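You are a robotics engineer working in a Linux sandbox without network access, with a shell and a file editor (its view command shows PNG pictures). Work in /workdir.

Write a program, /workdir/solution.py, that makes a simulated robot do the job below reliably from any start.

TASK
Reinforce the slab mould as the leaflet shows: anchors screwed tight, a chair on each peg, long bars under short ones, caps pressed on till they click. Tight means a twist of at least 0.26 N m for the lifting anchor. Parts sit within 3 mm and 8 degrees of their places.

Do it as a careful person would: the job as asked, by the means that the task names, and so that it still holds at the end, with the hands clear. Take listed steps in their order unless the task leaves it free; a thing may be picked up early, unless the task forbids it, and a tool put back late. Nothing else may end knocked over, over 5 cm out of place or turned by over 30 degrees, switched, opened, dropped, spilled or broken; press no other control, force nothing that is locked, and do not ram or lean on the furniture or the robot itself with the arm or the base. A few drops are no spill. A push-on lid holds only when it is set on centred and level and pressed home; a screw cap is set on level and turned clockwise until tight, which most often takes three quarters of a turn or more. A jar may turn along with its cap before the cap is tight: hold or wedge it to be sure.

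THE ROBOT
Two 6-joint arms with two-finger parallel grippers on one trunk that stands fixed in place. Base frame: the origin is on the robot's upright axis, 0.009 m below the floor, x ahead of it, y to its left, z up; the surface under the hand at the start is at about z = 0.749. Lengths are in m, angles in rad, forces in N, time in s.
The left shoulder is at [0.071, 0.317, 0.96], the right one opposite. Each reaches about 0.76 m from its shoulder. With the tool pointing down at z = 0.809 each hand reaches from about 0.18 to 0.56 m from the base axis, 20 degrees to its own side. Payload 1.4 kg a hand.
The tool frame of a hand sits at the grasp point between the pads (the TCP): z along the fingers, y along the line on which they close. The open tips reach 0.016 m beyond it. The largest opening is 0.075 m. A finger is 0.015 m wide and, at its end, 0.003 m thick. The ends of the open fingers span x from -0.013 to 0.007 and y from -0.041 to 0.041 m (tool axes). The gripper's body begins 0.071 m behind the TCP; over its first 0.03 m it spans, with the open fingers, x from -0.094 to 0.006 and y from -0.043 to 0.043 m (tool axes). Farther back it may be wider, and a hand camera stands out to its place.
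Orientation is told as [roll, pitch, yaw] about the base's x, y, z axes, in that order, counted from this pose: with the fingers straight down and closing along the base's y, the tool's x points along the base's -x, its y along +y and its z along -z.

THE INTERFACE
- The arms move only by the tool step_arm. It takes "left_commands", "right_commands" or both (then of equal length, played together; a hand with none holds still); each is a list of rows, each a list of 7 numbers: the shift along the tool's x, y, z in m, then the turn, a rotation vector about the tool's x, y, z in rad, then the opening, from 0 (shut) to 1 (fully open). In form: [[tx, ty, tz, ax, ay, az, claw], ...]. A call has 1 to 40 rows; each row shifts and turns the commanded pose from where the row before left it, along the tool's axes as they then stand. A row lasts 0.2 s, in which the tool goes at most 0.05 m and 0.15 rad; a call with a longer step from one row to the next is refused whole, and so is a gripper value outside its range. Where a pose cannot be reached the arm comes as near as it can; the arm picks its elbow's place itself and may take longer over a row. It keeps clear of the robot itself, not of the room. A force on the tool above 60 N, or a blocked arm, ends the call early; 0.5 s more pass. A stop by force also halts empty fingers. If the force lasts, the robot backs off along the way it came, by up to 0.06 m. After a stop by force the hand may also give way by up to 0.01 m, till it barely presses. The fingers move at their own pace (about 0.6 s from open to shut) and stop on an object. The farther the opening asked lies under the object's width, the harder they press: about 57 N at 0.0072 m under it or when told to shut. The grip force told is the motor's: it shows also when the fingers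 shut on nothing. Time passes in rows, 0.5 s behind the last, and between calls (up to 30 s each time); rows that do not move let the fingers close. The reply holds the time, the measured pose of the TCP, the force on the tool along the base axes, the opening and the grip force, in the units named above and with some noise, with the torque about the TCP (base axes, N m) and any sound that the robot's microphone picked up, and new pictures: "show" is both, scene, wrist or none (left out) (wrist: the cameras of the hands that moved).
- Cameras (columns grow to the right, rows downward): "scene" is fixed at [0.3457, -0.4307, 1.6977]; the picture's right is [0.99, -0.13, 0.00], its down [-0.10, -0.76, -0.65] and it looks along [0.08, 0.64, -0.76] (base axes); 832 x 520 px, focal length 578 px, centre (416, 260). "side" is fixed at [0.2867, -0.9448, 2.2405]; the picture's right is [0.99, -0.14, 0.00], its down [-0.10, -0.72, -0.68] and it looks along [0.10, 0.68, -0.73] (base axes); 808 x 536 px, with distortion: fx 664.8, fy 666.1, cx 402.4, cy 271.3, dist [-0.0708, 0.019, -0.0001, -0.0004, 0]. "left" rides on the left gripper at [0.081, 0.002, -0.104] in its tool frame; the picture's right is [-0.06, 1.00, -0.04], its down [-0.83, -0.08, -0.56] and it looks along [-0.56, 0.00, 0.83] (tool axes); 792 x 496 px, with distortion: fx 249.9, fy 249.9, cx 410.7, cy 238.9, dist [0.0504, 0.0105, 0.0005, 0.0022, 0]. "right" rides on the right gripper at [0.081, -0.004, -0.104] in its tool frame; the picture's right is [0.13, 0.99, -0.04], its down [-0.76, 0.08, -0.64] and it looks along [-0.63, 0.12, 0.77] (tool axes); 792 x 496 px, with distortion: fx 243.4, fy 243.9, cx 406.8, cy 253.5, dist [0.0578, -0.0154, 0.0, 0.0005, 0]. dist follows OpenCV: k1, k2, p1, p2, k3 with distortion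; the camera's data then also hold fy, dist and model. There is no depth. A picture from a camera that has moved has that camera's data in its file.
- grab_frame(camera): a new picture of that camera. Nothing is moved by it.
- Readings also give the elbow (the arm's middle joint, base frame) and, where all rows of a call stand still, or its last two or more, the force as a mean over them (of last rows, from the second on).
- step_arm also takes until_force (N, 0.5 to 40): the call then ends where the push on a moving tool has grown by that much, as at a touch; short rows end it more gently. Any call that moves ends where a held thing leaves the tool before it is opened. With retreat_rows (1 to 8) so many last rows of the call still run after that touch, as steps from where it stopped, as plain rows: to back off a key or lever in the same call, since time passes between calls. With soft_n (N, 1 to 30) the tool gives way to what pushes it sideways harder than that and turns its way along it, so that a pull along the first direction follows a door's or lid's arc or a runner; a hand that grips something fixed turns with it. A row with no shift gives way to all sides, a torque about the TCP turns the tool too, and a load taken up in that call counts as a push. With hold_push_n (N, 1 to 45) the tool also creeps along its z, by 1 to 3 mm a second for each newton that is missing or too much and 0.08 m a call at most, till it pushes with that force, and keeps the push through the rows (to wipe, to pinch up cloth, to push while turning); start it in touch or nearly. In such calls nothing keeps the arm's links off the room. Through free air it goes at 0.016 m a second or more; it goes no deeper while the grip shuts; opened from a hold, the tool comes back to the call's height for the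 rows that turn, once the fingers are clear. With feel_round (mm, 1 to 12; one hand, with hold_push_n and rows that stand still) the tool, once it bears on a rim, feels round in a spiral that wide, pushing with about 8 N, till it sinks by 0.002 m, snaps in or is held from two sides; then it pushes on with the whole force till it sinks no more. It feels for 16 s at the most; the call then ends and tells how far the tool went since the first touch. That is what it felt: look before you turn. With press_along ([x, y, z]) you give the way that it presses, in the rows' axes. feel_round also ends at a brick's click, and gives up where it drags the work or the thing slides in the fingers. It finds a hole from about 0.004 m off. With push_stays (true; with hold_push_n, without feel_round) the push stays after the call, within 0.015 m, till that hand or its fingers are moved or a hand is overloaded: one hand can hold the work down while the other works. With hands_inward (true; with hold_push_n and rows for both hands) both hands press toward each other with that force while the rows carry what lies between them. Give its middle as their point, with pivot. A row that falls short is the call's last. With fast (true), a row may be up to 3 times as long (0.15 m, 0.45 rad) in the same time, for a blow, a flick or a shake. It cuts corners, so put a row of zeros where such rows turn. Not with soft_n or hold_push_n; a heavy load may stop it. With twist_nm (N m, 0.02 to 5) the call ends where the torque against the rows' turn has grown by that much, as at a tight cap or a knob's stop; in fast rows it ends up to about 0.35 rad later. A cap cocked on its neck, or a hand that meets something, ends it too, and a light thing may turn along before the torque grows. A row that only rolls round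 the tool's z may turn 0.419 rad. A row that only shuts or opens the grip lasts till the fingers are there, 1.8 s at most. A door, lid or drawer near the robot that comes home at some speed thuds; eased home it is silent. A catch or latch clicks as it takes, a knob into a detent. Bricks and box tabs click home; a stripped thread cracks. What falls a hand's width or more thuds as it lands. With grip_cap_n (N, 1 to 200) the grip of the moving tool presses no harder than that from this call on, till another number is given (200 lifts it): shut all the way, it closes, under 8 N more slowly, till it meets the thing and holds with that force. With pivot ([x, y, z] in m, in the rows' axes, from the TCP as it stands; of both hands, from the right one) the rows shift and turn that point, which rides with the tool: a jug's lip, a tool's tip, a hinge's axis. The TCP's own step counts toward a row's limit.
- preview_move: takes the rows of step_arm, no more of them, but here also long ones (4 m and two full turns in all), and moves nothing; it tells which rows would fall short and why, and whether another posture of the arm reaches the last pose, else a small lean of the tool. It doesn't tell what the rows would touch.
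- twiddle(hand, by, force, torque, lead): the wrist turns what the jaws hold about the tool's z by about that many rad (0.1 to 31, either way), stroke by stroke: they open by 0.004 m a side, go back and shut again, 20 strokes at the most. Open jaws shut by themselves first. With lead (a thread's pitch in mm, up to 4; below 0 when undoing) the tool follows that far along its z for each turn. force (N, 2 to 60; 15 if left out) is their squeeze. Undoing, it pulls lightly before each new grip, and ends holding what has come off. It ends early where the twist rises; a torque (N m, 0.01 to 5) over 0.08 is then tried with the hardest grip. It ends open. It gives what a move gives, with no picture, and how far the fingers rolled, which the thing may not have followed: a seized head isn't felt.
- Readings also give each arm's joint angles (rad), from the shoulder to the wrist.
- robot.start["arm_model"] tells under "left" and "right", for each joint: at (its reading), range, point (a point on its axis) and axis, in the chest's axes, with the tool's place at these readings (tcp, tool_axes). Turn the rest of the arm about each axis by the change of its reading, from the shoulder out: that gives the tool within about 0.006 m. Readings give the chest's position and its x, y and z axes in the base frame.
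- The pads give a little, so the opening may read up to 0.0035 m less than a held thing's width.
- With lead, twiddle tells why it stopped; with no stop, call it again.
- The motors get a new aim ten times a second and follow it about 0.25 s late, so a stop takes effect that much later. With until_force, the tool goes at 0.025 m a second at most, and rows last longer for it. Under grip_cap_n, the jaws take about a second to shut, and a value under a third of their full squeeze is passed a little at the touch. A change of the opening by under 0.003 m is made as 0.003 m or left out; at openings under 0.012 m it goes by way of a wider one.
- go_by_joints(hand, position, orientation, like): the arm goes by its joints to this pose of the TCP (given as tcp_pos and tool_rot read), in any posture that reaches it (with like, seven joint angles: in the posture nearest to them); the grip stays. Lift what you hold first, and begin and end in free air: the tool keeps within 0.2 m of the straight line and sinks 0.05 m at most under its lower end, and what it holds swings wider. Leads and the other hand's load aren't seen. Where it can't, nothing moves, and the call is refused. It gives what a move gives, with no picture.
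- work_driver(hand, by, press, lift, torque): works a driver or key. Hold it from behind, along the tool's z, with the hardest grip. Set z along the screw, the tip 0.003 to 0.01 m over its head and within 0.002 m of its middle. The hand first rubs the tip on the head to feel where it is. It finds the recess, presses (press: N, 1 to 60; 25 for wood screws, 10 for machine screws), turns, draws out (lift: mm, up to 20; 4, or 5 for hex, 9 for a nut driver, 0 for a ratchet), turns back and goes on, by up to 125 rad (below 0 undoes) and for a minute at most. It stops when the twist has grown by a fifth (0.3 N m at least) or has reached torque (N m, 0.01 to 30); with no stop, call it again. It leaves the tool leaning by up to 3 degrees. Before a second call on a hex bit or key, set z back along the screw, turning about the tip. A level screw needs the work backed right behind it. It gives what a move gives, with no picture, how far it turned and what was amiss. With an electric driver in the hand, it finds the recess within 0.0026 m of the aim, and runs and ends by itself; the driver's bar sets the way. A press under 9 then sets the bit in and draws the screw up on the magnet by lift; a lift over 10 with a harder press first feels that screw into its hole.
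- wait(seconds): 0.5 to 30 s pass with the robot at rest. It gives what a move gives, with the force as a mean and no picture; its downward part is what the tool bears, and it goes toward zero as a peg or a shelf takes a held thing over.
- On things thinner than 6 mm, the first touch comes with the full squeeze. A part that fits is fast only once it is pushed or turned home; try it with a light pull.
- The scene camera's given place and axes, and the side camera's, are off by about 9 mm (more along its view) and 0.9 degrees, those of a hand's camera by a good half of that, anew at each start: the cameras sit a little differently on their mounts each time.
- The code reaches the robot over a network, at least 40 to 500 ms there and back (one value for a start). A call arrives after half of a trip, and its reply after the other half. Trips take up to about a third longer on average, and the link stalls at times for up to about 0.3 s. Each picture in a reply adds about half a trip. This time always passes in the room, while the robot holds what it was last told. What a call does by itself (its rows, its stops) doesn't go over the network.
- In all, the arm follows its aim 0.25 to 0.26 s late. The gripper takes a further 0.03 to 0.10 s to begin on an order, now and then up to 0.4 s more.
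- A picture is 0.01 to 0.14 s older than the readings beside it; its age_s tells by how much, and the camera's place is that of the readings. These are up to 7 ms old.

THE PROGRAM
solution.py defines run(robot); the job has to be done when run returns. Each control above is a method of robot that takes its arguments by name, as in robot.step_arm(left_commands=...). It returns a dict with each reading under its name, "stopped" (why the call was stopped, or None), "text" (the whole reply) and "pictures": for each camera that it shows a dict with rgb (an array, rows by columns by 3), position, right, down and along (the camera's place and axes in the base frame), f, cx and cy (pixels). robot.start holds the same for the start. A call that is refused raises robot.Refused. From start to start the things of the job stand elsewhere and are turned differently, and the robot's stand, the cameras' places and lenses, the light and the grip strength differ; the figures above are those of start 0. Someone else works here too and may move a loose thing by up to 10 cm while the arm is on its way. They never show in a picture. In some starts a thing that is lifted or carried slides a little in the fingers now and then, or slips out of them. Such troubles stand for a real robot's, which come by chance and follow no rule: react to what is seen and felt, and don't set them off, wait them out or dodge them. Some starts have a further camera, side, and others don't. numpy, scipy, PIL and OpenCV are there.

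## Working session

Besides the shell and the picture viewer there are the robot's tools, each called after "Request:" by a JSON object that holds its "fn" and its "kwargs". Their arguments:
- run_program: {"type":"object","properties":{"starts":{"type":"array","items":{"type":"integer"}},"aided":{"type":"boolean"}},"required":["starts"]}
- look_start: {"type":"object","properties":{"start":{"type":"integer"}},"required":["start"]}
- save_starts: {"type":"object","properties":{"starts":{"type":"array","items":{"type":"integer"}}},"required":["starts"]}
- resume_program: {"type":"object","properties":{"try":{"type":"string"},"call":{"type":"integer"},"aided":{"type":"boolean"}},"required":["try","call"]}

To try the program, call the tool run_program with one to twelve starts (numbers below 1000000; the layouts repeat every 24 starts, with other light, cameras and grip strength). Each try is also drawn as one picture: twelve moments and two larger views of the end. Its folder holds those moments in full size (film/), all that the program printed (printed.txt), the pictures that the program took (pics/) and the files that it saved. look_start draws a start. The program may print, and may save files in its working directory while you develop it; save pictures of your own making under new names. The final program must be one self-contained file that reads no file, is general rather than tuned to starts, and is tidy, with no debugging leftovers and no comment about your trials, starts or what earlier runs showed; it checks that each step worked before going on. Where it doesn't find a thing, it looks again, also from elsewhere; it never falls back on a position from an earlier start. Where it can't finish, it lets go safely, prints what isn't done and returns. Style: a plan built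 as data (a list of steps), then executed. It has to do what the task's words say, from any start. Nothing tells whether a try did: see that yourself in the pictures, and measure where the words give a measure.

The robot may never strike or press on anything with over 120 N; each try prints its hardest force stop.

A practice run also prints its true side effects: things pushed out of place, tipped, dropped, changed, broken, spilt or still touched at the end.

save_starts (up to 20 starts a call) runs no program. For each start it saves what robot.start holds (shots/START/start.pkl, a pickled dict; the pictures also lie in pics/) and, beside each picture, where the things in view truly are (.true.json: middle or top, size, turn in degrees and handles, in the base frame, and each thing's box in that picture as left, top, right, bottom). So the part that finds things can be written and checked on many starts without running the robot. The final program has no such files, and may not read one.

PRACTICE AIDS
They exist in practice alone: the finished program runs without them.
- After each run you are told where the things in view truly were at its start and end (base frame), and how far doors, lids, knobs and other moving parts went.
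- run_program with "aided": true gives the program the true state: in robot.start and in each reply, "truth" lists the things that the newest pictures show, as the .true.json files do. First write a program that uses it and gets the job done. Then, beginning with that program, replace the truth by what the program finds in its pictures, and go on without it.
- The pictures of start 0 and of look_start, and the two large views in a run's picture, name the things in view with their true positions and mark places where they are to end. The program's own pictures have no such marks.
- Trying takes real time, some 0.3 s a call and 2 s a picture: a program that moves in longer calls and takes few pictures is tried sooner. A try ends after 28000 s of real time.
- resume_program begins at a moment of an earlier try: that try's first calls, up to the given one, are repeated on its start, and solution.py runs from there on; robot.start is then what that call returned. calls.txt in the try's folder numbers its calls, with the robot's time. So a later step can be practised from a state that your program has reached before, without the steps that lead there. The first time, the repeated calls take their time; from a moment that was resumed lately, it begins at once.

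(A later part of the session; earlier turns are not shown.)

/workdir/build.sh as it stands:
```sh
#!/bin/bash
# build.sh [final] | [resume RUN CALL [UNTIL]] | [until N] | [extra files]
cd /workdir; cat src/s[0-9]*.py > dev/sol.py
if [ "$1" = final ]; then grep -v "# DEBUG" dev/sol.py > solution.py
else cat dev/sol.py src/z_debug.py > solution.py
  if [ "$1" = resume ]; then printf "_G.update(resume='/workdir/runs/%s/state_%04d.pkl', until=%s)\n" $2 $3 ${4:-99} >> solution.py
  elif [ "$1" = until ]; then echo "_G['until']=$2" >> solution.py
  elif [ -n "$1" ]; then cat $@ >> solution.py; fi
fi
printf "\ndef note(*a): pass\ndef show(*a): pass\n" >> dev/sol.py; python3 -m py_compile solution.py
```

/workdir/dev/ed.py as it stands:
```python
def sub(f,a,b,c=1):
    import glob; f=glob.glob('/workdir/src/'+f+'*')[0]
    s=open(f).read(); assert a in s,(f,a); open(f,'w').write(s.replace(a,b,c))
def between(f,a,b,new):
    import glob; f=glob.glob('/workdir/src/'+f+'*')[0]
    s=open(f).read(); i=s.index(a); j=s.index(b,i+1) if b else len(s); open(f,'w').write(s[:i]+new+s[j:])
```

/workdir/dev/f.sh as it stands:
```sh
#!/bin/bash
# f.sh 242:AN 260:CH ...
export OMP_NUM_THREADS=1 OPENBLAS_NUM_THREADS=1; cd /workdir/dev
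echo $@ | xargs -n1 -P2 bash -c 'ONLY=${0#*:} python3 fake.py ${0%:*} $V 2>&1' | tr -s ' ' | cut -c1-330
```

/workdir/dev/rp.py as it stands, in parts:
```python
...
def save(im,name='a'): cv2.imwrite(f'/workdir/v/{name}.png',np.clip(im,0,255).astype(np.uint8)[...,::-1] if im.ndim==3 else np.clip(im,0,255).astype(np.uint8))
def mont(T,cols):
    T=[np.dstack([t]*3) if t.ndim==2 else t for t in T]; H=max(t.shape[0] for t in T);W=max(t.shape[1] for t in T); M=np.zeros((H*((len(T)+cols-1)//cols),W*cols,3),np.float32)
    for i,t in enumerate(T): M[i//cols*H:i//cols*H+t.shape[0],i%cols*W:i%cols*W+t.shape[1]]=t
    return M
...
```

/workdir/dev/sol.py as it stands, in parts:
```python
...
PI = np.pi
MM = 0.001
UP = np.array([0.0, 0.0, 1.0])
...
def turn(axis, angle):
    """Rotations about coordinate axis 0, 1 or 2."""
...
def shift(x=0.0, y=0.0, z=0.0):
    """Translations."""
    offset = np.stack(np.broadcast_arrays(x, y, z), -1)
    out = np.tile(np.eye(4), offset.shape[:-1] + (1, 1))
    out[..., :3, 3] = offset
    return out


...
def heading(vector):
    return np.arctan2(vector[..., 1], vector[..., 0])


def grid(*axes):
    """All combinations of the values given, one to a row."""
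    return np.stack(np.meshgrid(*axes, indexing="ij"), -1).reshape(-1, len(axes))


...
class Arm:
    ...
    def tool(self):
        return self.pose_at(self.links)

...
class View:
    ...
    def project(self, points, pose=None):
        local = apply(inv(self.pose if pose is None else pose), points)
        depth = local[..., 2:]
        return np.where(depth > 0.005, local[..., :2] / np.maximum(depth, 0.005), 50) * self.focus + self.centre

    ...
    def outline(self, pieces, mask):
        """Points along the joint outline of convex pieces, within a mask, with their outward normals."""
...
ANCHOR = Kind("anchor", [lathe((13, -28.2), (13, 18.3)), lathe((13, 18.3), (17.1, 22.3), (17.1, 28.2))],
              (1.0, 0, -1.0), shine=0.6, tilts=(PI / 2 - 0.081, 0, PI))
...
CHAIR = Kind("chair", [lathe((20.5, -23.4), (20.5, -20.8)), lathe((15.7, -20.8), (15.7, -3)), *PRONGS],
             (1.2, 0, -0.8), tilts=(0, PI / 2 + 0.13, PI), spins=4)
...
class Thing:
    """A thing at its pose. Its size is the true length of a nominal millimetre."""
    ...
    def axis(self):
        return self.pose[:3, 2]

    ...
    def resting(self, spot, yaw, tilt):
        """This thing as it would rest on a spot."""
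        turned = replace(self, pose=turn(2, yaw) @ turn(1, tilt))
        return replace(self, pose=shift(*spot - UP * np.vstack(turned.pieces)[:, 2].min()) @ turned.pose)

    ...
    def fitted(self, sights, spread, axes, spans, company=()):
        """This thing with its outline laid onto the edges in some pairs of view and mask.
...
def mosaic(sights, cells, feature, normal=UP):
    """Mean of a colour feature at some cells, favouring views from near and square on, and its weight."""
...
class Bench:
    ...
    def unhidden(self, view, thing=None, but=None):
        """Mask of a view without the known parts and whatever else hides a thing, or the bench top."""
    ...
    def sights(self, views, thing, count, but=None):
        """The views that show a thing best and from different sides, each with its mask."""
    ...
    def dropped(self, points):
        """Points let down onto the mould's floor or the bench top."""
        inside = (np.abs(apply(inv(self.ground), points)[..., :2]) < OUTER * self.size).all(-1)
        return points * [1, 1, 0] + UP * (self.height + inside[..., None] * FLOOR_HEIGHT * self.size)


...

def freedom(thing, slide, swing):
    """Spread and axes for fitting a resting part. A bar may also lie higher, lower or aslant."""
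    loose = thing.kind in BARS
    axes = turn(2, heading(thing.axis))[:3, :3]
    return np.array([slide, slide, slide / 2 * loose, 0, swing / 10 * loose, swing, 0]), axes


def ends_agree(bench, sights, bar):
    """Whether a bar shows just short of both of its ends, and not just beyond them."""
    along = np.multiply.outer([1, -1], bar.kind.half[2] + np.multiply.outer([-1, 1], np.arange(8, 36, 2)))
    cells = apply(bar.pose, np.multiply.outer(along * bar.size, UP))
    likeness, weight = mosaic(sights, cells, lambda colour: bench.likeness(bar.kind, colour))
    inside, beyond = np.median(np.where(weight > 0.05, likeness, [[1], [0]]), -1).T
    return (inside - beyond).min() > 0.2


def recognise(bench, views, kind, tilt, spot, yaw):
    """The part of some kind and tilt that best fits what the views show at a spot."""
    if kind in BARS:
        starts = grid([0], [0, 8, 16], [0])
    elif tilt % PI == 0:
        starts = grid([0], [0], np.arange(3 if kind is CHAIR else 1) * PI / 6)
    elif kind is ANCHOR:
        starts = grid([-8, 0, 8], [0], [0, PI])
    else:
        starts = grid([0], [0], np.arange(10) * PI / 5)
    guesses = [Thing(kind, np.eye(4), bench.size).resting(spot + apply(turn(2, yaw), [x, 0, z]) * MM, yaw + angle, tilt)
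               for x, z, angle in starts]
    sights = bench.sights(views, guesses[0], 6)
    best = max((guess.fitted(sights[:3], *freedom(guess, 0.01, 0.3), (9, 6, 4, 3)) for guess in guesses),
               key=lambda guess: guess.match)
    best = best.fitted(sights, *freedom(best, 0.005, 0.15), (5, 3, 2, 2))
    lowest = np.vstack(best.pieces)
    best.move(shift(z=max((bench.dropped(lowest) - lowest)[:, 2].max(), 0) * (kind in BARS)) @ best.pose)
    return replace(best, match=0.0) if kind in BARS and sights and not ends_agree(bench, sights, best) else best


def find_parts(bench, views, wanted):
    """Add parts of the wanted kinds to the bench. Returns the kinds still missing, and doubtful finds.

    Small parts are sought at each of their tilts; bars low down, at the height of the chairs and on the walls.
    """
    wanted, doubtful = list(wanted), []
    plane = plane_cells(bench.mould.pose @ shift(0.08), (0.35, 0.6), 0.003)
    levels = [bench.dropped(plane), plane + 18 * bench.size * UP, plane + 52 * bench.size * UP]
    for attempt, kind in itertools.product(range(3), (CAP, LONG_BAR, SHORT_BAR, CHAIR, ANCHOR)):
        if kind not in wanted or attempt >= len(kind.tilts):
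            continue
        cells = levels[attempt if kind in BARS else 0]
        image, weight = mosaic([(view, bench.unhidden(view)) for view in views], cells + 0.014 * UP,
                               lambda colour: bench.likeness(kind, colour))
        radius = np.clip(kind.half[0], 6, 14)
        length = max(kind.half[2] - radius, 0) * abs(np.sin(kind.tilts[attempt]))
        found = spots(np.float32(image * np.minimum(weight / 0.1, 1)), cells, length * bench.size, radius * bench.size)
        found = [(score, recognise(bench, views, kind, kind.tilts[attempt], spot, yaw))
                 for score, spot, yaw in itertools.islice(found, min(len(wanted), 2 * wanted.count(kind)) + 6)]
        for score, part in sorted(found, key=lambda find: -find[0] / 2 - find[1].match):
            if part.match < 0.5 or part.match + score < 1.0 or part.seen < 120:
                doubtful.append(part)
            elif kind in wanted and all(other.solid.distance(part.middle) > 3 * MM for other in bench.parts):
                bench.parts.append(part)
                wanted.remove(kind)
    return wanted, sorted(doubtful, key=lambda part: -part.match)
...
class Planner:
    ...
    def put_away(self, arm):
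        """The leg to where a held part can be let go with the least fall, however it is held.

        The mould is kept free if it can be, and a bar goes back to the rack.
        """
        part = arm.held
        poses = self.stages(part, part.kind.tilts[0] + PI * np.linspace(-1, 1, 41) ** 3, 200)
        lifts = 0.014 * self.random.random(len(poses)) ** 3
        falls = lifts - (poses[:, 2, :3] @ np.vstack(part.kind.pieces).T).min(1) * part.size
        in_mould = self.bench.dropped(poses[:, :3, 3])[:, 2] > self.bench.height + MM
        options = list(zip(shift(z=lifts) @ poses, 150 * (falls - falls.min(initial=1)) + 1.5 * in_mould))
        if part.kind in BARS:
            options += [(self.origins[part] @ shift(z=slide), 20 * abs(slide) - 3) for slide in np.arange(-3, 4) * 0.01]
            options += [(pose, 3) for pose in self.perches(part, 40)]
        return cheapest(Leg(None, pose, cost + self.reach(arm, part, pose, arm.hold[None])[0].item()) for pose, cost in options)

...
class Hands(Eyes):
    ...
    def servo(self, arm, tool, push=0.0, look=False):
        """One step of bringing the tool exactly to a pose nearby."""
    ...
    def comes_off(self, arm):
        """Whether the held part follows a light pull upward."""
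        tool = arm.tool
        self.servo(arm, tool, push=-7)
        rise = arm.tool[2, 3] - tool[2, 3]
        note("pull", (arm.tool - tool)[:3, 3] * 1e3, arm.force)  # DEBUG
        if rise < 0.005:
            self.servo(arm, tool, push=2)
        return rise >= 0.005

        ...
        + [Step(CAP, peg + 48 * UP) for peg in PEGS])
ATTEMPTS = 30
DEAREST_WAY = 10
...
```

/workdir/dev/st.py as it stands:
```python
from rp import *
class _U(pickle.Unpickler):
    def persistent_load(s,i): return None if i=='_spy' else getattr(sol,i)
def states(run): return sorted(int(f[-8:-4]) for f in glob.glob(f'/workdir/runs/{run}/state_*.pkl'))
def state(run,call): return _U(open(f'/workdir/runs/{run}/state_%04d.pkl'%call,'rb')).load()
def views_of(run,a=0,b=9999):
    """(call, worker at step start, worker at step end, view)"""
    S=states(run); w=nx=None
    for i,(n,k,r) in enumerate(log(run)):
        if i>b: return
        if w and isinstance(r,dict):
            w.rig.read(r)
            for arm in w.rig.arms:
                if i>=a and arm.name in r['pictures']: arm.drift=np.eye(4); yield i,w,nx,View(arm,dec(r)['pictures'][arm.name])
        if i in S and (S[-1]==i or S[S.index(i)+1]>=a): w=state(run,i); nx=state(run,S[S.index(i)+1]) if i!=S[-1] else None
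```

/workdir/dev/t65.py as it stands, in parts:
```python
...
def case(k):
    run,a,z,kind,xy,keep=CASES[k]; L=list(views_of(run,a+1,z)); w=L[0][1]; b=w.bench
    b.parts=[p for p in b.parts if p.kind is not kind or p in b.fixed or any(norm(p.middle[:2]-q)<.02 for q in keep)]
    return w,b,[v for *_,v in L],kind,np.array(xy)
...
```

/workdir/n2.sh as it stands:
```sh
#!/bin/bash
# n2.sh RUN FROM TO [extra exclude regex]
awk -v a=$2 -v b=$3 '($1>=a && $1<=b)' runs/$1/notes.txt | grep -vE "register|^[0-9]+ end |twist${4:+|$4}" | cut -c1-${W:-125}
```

```bash
cd /workdir/dev && cat > t67.py <<'E'
from t65 import *
T=[]
for k in (3,4,5,6,9):
    w,b,V,kind,xy=case(k); V=V[:9]
    p0=Thing(kind,np.eye(4),b.size); spot=b.dropped(np.r_[xy,0])
    s=b.sights(V,p0.resting(spot,0,kind.tilts[1]),6); R=[]
    for dx,dy in [(0,0),(8,0),(-8,0),(0,8),(0,-8)]:
      for yaw in np.arange(10)*PI/5:
        for spin in (0,PI/4):
            g=p0.resting(spot+np.array([dx,dy,0])*MM,yaw,kind.tilts[1]); g=replace(g,pose=g.pose@turn(2,spin))
            sp,ax=freedom(g,.01,.3); sp[3]=.3
            f=g.fitted(s[:3],sp,ax,(9,6,4,3)); R.append((f.match,dx,dy,yaw,spin,f))
    R.sort(key=lambda r:-r[0]); print(k,len(s))
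    out=[]
    for r in R[:6]:
        f=r[-1]; sp,ax=freedom(f,.005,.15); sp[3]=.2; f2=f.fitted(s,sp,ax,(5,3,2,2)); sp[2]=.002; sp[4]=.05; f3=f.fitted(s,sp,ax,(5,3,2,2))
        each=[f2.fitted([q],np.r_[.002,.002,.002,0,0,0,0],ax,(3,2,2)) for q in s]
        print('  ',np.array(r[:5]),'%.2f/%d %.2f'%(f2.match,f2.seen,f3.match),f2.middle,'%.2f'%heading(f2.axis),f2.pose[2,:2],['%.2f/%d'%(e.match,e.seen) for e in each]); out.append(f2)
    p=max(out,key=lambda f:f.match)
    for v,m in s:
        c=v.project(p.middle); kk=200/(0.09*v.focus/norm(v.eye-p.middle)); M=np.array([[kk,0,100-kk*c[0]],[0,kk,100-kk*c[1]]])
        im=(255*(cv2.warpAffine(v.rgb,M,(200,200),flags=cv2.INTER_CUBIC)/255.)**.7); mm=cv2.warpAffine(m,M,(200,200)); im[(mm==0)&(np.indices((200,200)).sum(0)%6==0)]=(255,0,255)
        pts,_=v.outline(p.pieces,m)
        for q in (v.project(pts)@M[:,:2].T+M[:,2] if len(pts) else []): cv2.circle(im,(int(q[0]),int(q[1])),1,(0,255,0),-1)
        T.append(im)
    T+= [np.zeros((200,200,3))]*(6-len(s))
save(mont(T,6))
E
time python3 t67.py
```

```text
3 4
   [0.661 0.    0.    0.628 0.785] 0.68/440 0.69 [ 0.666 -0.021  0.756] 0.79 [-0.57   0.813] ['0.63/107', '0.74/116', '0.58/101', '0.80/117']
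   [0.536 0.    0.    0.628 0.   ] 0.53/438 0.54 [ 0.667 -0.021  0.756] 0.78 [-0.99  -0.046] ['0.56/110', '0.50/143', '0.59/79', '0.52/114']
   [0.356 8.    0.    0.628 0.   ] 0.32/429 0.33 [ 0.673 -0.022  0.756] 0.52 [-0.987  0.092] ['0.34/98', '0.41/129', '0.34/87', '0.23/116']
   [0.343 0.    8.    0.628 0.785] 0.36/436 0.39 [ 0.667 -0.017  0.756] 0.59 [-0.697  0.706] ['0.30/99', '0.38/117', '0.43/87', '0.46/131']
   [0.34  8.    0.    0.628 0.785] 0.31/438 0.32 [ 0.673 -0.022  0.756] 0.53 [-0.694  0.709] ['0.37/101', '0.37/115', '0.37/87', '0.19/133']
   [ 0.317 -8.     0.     3.142  0.785] 0.30/431 0.31 [ 0.66  -0.022  0.756] 3.10 [-0.717  0.685] ['0.19/111', '0.40/117', '0.40/83', '0.30/127']
4 5
   [0.614 0.    0.    0.628 0.785] 0.66/460 0.66 [ 0.666 -0.021  0.756] 0.81 [-0.55   0.827] ['0.57/113', '0.54/121', '0.76/156', '0.94/56', '0.49/13']
   [0.428 0.    0.    0.628 0.   ] 0.48/434 0.49 [ 0.666 -0.021  0.756] 0.81 [-0.989  0.089] ['0.39/117', '0.58/95', '0.48/157', '0.62/57', '0.27/9']
   [0.284 0.    8.    0.628 0.785] 0.38/458 0.38 [ 0.666 -0.017  0.756] 0.60 [-0.652  0.747] ['0.42/118', '0.40/107', '0.32/168', '0.56/60', '0.37/12']
   [0.277 0.    0.    1.257 0.785] 0.30/429 0.30 [ 0.667 -0.022  0.756] 1.10 [-0.709  0.693] ['0.24/115', '0.32/98', '0.35/154', '0.36/53', '0.26/12']
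   [0.274 0.    0.    3.77  0.785] 0.28/443 0.28 [ 0.666 -0.022  0.756] -2.38 [-0.667  0.734] ['0.45/107', '0.31/107', '0.19/159', '0.30/59', '0.07/10']
   [0.264 0.    0.    1.257 0.   ] 0.30/442 0.30 [ 0.667 -0.02   0.756] 1.15 [-0.992 -0.008] ['0.28/131', '0.35/100', '0.29/154', '0.28/47', '0.26/10']
5 3
   [0.79  0.    8.    0.628 0.   ] 0.81/331 0.82 [ 0.698 -0.063  0.756] 0.59 [-0.918 -0.377] ['0.94/163', '0.66/133', '0.92/42']
   [0.77  0.    0.    0.628 0.   ] 0.81/336 0.82 [ 0.698 -0.063  0.756] 0.59 [-0.919 -0.375] ['0.94/163', '0.67/133', '0.92/42']
   [0.725 0.    0.    0.628 0.785] 0.75/308 0.76 [ 0.698 -0.063  0.756] 0.59 [-0.516  0.846] ['0.79/163', '0.72/114', '0.88/38']
   [0.601 0.    8.    0.628 0.785] 0.67/291 0.69 [ 0.698 -0.063  0.756] 0.61 [-0.732  0.669] ['0.65/161', '0.70/89', '0.78/39']
   [ 0.521 -8.     0.     0.628  0.   ] 0.81/333 0.81 [ 0.698 -0.063  0.756] 0.60 [-0.918 -0.375] ['0.94/163', '0.66/133', '0.93/42']
   [0.507 8.    0.    0.628 0.785] 0.79/337 0.80 [ 0.698 -0.063  0.756] 0.59 [-0.41   0.903] ['0.93/161', '0.67/133', '0.92/40']
6 2
   [0.742 0.    0.    4.398 0.785] 0.74/138 0.75 [0.649 0.016 0.764] -1.90 [-0.69   0.712] ['0.85/66', '0.71/69']
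   [ 0.696  0.    -8.     4.398  0.785] 0.77/135 0.77 [0.649 0.015 0.764] -1.89 [-0.628  0.767] ['0.84/67', '0.76/66']
   [0.662 0.    0.    4.398 0.   ] 0.67/185 0.65 [0.65  0.015 0.764] -1.88 [-0.989  0.075] ['0.70/75', '0.64/106']
   [ 0.639  0.    -8.     4.398  0.   ] 0.65/178 0.64 [0.65  0.015 0.764] -1.88 [-0.986  0.101] ['0.69/75', '0.65/105']
   [ 0.525 -8.     0.     4.398  0.   ] 0.54/134 0.54 [0.647 0.018 0.764] -2.00 [-0.99   0.048] ['0.47/61', '0.60/74']
   [ 0.476 -8.     0.     4.398  0.785] 0.52/115 0.52 [0.647 0.018 0.764] -2.03 [-0.711  0.691] ['0.48/63', '0.59/52']
9 3
   [0.81  0.    0.    5.655 0.   ] 0.82/410 0.85 [ 0.389 -0.289  0.756] -0.74 [-0.992 -0.004] ['0.90/172', '0.85/159', '0.82/79']
   [0.716 8.    0.    5.655 0.   ] 0.81/412 0.84 [ 0.389 -0.289  0.756] -0.74 [-0.992 -0.006] ['0.90/172', '0.84/160', '0.82/79']
   [0.609 0.    0.    5.655 0.785] 0.61/449 0.63 [ 0.389 -0.289  0.756] -0.74 [-0.723  0.679] ['0.67/184', '0.68/150', '0.56/116']
   [ 0.601 -8.     0.     5.655  0.   ] 0.70/411 0.71 [ 0.389 -0.289  0.756] -0.69 [-0.992  0.008] ['0.74/171', '0.72/159', '0.81/80']
   [ 0.572  0.    -8.     5.655  0.   ] 0.67/408 0.68 [ 0.389 -0.29   0.756] -0.67 [-0.991  0.018] ['0.68/173', '0.70/162', '0.78/80']
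   [0.356 8.    0.    5.655 0.785] 0.41/462 0.41 [ 0.392 -0.288  0.756] -0.61 [-0.818  0.561] ['0.41/200', '0.48/146', '0.38/120']
real	0m12.945s
user	0m13.173s
sys	0m0.142s
```

View /workdir/v/a.png

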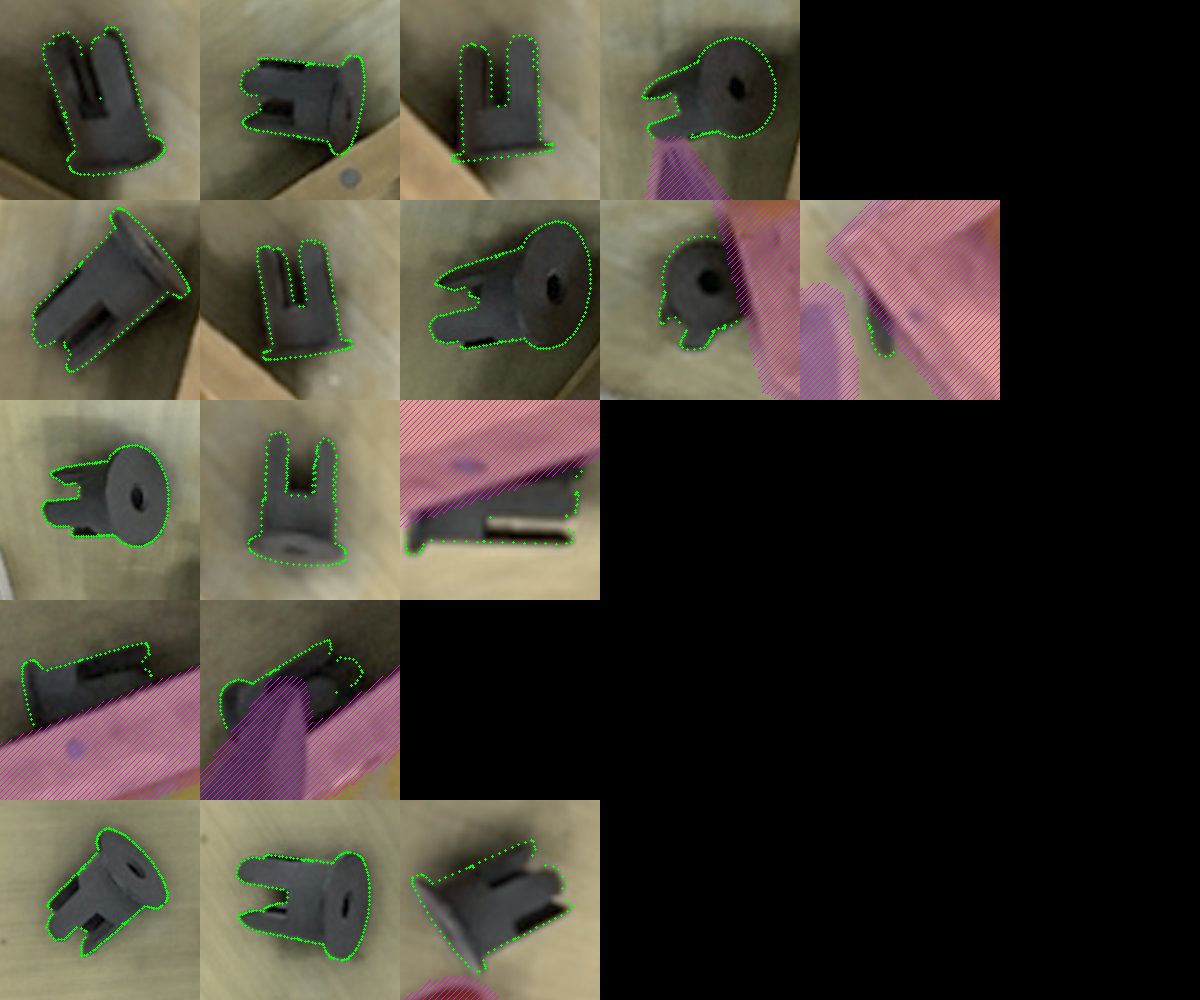

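```bash
cd /workdir/dev && python3 - <<'E'
from ed import *
between('s6','def freedom(','def ends_agree','''def freedom(thing, slide, swing):
    """Spread and axes for fitting a resting part. A bar may also lie high, low or aslant; a fallen chair may roll."""
    loose, rolls = thing.kind in BARS, thing.kind is CHAIR and abs(thing.axis[2]) < 0.5
    axes = turn(2, heading(thing.axis)) @ turn(1, -np.arcsin(thing.axis[2]) * rolls)
    spread = [slide, slide, slide / 2 * loose + slide / 8 * rolls, swing * rolls, swing / 10 * loose, swing, 0]
    return np.array(spread), axes[:3, :3]


''')
between('s6','def recognise(','    best = best.fitted(sights, *freedom','''def recognise(bench, views, kind, tilt, spot, yaw):
    """The part of some kind and tilt that best fits what the views show at a spot."""
    spans = (9, 6, 4, 3)
    if kind in BARS:
        starts = grid([0], [0, 8, 16], [0], [0])
    elif tilt % PI == 0:
        starts = grid([0], [0], np.arange(3 if kind is CHAIR else 1) * PI / 6, [0])
    elif kind is ANCHOR:
        starts = grid([-8, 0, 8], [0], [0, PI], [0])
    else:
        starts, spans = grid([0], [0], np.arange(10) * PI / 5, [0, PI / 4]), np.geomspace(18, 3, 9)
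    rest = Thing(kind, np.eye(4), bench.size).resting(np.zeros(3), 0, tilt)
    guesses = [replace(rest, pose=shift(*spot) @ turn(2, yaw) @ shift(x * MM, 0, z * MM) @ turn(2, angle)
                       @ rest.pose @ turn(2, spin)) for x, z, angle, spin in starts]
    sights = bench.sights(views, guesses[0], 6)
    best = max((guess.fitted(sights[:3], *freedom(guess, 0.01, 0.3), spans) for guess in guesses),
               key=lambda guess: guess.match)
''')
sub('s6','''        image, weight = mosaic([(view, bench.unhidden(view)) for view in views], cells + 0.014 * UP,
''','''        height = 0.05 if kind is ANCHOR and not kind.tilts[attempt] else 0.014
        image, weight = mosaic([(view, bench.unhidden(view)) for view in views], cells + height * UP,
''')
E
cd .. && ./build.sh && cd dev && time python3 t65.py 0 1 2 3 4 5 6 7 8 9
```

```text
0 anchor OK0.81/323 OK0.81/323 OK0.79/513 OK0.79/513 OK0.79/513 OK0.79/513 1.0s
1 anchor OK0.78/445 OK0.75/640 OK0.75/640 OK0.75/640 OK0.75/727 OK0.75/727 1.0s
2 anchor OK0.71/313 OK0.71/486 OK0.72/520 OK0.72/600 OK0.72/600 OK0.72/600 0.9s
3 chair OK0.72/337 OK0.72/337 OK0.72/337 OK0.68/438 OK0.68/438 OK0.68/438 6.1s
4 chair OK0.67/176 OK0.68/350 OK0.65/463 OK0.65/463 OK0.65/463 OK0.65/463 OK0.65/463 5.7s
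5 chair OK0.81/297 OK0.81/299 OK0.82/338 OK0.82/338 4.6s
6 chair -0.88/64 -0.88/64 OK0.73/138 OK0.73/138 OK0.73/138 OK0.73/138 4.9s
7 anchor OK0.73/251 0.4s
8 anchor OK0.67/427 0.5s
9 chair OK0.84/412 5.1s
real	2m28.664s
user	2m33.582s
sys	0m0.204s
```

```bash
cd /workdir/dev && python3 - <<'E'
from ed import *
sub('s9','ATTEMPTS = 30','ATTEMPTS = 60')
sub('s8b','''        rise = arm.tool[2, 3] - tool[2, 3]
''','''        free = arm.tool[2, 3] - tool[2, 3] > 0.007
''')
sub('s8b','''        if rise < 0.005:
            self.servo(arm, tool, push=2)
        return rise >= 0.005''','''        if not free:
            self.servo(arm, tool, push=2)
        return free''')
E
cd .. && ./n2.sh 039_start354 487 502 | cut -c1-220; echo ....; ./n2.sh 039_start354 1215 1360 'servo|register|search' | cut -c1-200 | head -80
```

```text
487 sight chair 0.95 171 [-0.3 0.5 0.1 -0.0 -0.0 -1.6]
487 SITS chair [-0.3 0.5 0.1 -0.0 -0.0 -1.6]
487 STEP 6 chair at -60, -110 mm cpu 155.72
487 LEG left inf True [0.799 -0.243 0.761] [0.44 0.021 0.781]
487 ODD 3.84 right [0.676 -0.012 0.761] [0.314 1.3 0.72 0.208 0.446 0.16] [0 0 0]
489 sight chair 0.90 87 [-1.9 -0.2 -0.8 0.0 0.0 -10.2]
490 servo 0.00 [-3.6 -1.9 -13.4 -5.0 24.2 -0.7] [9.1 2.5 -2.7]
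491 servo 0.00 [0.7 -1.2 -0.6 1.7 4.3 -0.8] [11.4 2.8 -1.2]
492 servo 0.00 [-0.7 0.8 -1.9 1.3 0.7 3.3] [6.4 2.0 -1.8]
492 sight chair 0.82 21 [4.7 2.1 0.2 0.0 -0.0 -0.8]
493 servo 0.00 [-0.5 0.1 -0.6 -2.3 0.9 -0.5] [-6.0 -2.4 -0.4]
494 servo 0.00 [3.7 -0.5 7.2 2.8 -16.2 0.8] [4.1 0.8 0.8]
495 servo 0.00 [-0.7 0.8 0.0 0.2 -2.0 -4.1] [6.9 2.3 -0.1]
496 take 30.82
497 hold 29.10 0.81 174 [-3.5 2.3 2.6 -118.7 57.3 -90.1]
497 LEG right 3.06 False None [0.469 -0.294 0.761]
499 TEXT step_arm stopped in row 6 (right hand): the held thing left the tool; the commanded pose is now the measured one
501 TROUBLE the chair is not where it was 
....
1215 sight chair 0.95 180 [-0.2 0.1 0.2 -0.0 0.0 5.8]
1215 SITS chair [-0.711 -0.041 0.105 0 0 1.1]
1217 sight chair 0.94 175 [-0.2 0.0 -0.0 -0.0 0.0 -9.0]
1217 SITS chair [-0.5 0.5 0.1 -0.0 0.0 -10.6]
1220 sight chair 0.88 183 [-0.1 0.2 0.0 -0.0 0.0 -7.1]
1220 SITS chair [-0.5 0.3 0.0 -0.0 0.0 -9.0]
1220 LEG left inf True [0.698 -0.063 0.756] [0.447 0.228 0.781]
1220 ODD 2.87 right [0.698 -0.063 0.756] [0.294 1.4 0.666 0.237 0.29 -0.17] [0 0 0]
1222 sight chair 0.74 211 [-0.7 -1.0 -0.2 0.0 -0.0 -39.7]
1225 sight chair 0.82 152 [0.213 -0.009 -0.272 0 -0 -0.255]
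1229 take 31.13
1230 hold 29.40 0.84 119 [0.1 0.2 -0.4 2.1 -0.2 0.5]
1230 LEG right inf True None [0.447 0.228 0.781]
1230 AWAY 0.37 [0.307 -0.885 -0.351 0.484 -0.298 0.758]
1232 hold 29.10 0.95 119 [0.1 -0.2 -0.2 -0.7 -1.4 -1.7]
1235 hold 29.10 0.98 120 [0.045 -0.021 -0.038 0.278 -0.927 -0.766]
1239 LEG left inf True [0.484 -0.298 0.758] [0.447 0.228 0.781]
1239 ODD 0.45 right [0.484 -0.298 0.758] [-0.135 0.88 1.5 0.805 0.09 1.2] [0 0 0]
1241 sight chair 0.72 218 [-3.7 -6.7 0.0 -0.0 -0.0 0.1]
1247 take 31.13
1248 hold 29.40 0.98 199 [-0.8 0.2 2.4 -8.7 -216.6 -28.0]
1248 LEG right inf True None [0.447 0.228 0.781]
1248 AWAY 0.06 [-0.017 0.999 -0.038 0.514 -0.266 0.758]
1250 hold 29.40 0.96 202 [-0.0 -0.0 0.0 -5.6 -3.2 0.2]
1253 hold 29.40 0.92 201 [0.1 0.0 -0.0 2.6 1.5 1.5]
1257 LEG right 4.67 False [0.514 -0.266 0.758] [0.392 -0.111 0.761]
1259 sight chair 0.58 219 [-1.6 1.9 -0.0 -0.0 0.0 9.0]
1269 take 30.82
1270 hold 29.10 0.91 257 [1.1 0.2 4.0 7.4 113.8 23.9]
1270 TROUBLE the chair is held so that it can't be put there 
1270 LEG right inf True None [0.447 0.228 0.781]
1270 AWAY 1.54 [-0.262 -0.841 0.473 0.376 -0.287 0.766]
1273 hold 29.10 0.91 255 [-0.1 0.0 0.3 5.2 0.6 1.7]
1276 hold 29.10 0.93 252 [-0.051 0.027 0.242 0.243 1.3 0.987]
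1280 LEG right 3.31 False [0.376 -0.287 0.766] [0.395 -0.134 0.761]
1283 sight chair 0.18 148 [-0.1 0.1 0.0 -0.0 0.0 -35.8]
1290 inspect chair 0.09 616 [-1.9 -1.2 -1.6 9.1 4.1 -15.4]
1290 TROUBLE the chair is not where it was 
1298 LEG left inf True [0.371 -0.306 0.756] [0.447 0.228 0.781]
1298 ODD 0.44 right [0.371 -0.306 0.756] [-0.2 0.5 2.2 0.4 0.1 1.7] [0 0 0]
1300 sight chair 0.81 257 [0.2 -0.0 0.0 0.0 -0.0 -3.4]
1308 take 28.80
1309 hold 27.20 0.95 214 [-0.1 -0.1 -0.2 0.1 2.9 -0.6]
1309 LEG right inf True None [0.447 0.228 0.781]
1309 AWAY 0.07 [-0.005 -0.999 -0.038 0.472 -0.153 0.757]
1311 hold 27.20 0.94 214 [0.0 0.0 -0.1 -2.6 1.5 0.9]
1314 hold 27.20 0.96 214 [0.0 0.0 -0.0 2.1 2.1 -1.0]
1318 LEG right 4.36 False [0.472 -0.153 0.757] [0.385 -0.154 0.761]
1321 sight chair 0.73 237 [-0.4 -4.5 -0.1 0.0 0.0 -22.5]
1327 take 28.80
1328 hold 27.20 0.97 109 [0.3 0.1 1.9 -11.8 -79.7 -8.0]
1328 TROUBLE the chair is held so that it can't be put there 
1328 LEG right inf True None [0.447 0.228 0.781]
1328 AWAY 0.51 [-0.989 -0.145 -0.038 0.488 -0.285 0.759]
1330 hold 27.20 0.96 112 [-0.1 0.0 0.0 2.4 -0.6 -2.7]
1333 hold 27.20 0.98 112 [0.0 0.0 0.0 -2.8 -0.3 0.6]
1337 LEG right 4.71 False [0.488 -0.285 0.759] [0.385 -0.127 0.761]
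1339 sight chair 0.58 246 [-9.2 -0.5 -0.2 -0.0 0.0 -9.7]
1339 TROUBLE the chair has moved 
1339 LEG right 5.39 False [0.479 -0.286 0.759] [0.36 -0.117 0.761]
1341 sight chair 0.61 231 [-0.3 -0.5 -0.1 -0.0 0.0 -13.8]
1350 take 30.82
1351 hold 29.10 0.85 119 [0.2 -0.2 3.3 8.5 -50.7 1.4]
1351 TROUBLE the chair is held so that it can't be put there 
1351 LEG right 3.27 False None [0.4 -0.149 0.761]
1353 hold 29.10 0.87 117 [-0.2 -0.0 0.1 9.4 -4.5 -8.9]
1356 hold 29.10 0.88 119 [-0.2 -0.0 -0.0 5.3 -5.9 -5.2]
1360 LEG left 1.71 True [0.4 -0.149 0.761] [0.447 0.228 0.781]
```

```bash
cd /workdir/dev && python3 - <<'E'
from ed import *
sub('s8a','''        The mould is kept free if it can be, and a bar goes back to the rack.
''','''        If it can be, the mould is kept free and the part rests in its usual way. A bar goes back to the rack.
''')
sub('s8a','''        options = list(zip(shift(z=lifts) @ poses, 150 * (falls - falls.min(initial=1)) + 1.5 * in_mould))
''','''        upset = np.abs(np.arccos(poses[:, 2, 2].clip(-1, 1)) - part.kind.tilts[0]) > 0.5
        costs = 150 * (falls - falls.min(initial=1)) + 1.5 * in_mould + 2.5 * upset
        options = list(zip(shift(z=lifts) @ poses, costs))
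''')
E
cd .. && ./build.sh && time dev/f.sh 260:CH 244:LOSH 2>&1 | tail -20
```

```text
244 AN CH LO l5r3 l4r2 SH l4r1 l4r1 l5r2 CA | calls 186 looks 60 (0.0044, 'long bar seat settle servo') 16 s
/workdir/dev/sol.py:1057: RuntimeWarning: invalid value encountered in arcsin
 axes = turn(2, heading(thing.axis)) @ turn(1, -np.arcsin(thing.axis[2]) * rolls)
260 AN CH l2 r2 r3l2 r2 SHOVE6.6r4r1 SHOVE6.3ODD1.5r2l1 LO SH CA | calls 204 looks 67 (-0.0003, 'chair grasp take grip') 46 s
real	0m46.300s
user	1m0.535s
sys	0m1.374s
```

```bash
cd /workdir/dev && python3 - <<'E'
from ed import *
sub('s6','-np.arcsin(thing.axis[2]) * rolls)','-np.arcsin(thing.axis[2] * rolls))')
E
cd .. && ./build.sh && grep -n "arccos\|arcsin" src/*.py | cut -c1-170
```

```text
src/s2_arms.py:37:    return np.stack([swing, np.arctan2(out, up), cosine, pitch, np.arcsin(np.clip(m[..., 1, 0], -1, 1)),
src/s2_arms.py:51:    return unfolded(places, np.arccos(np.where(np.abs(places[..., 2]) <= 1, places[..., 2], np.nan)))
src/s5_things.py:14:    return np.vstack([np.vstack([ring(r, z, np.linspace(np.arcsin(slot / r), np.arccos(slot / r), 5)),
src/s6_finding.py:51:    face = shift(*centre) @ turn(2, heading(-normal)) @ turn(1, -np.arccos(normal[2]))
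src/s6_finding.py:179:    axes = turn(2, heading(thing.axis)) @ turn(1, -np.arcsin(thing.axis[2] * rolls))
src/s8a_planning.py:218:        upset = np.abs(np.arccos(poses[:, 2, 2].clip(-1, 1)) - part.kind.tilts[0]) > 0.5
```

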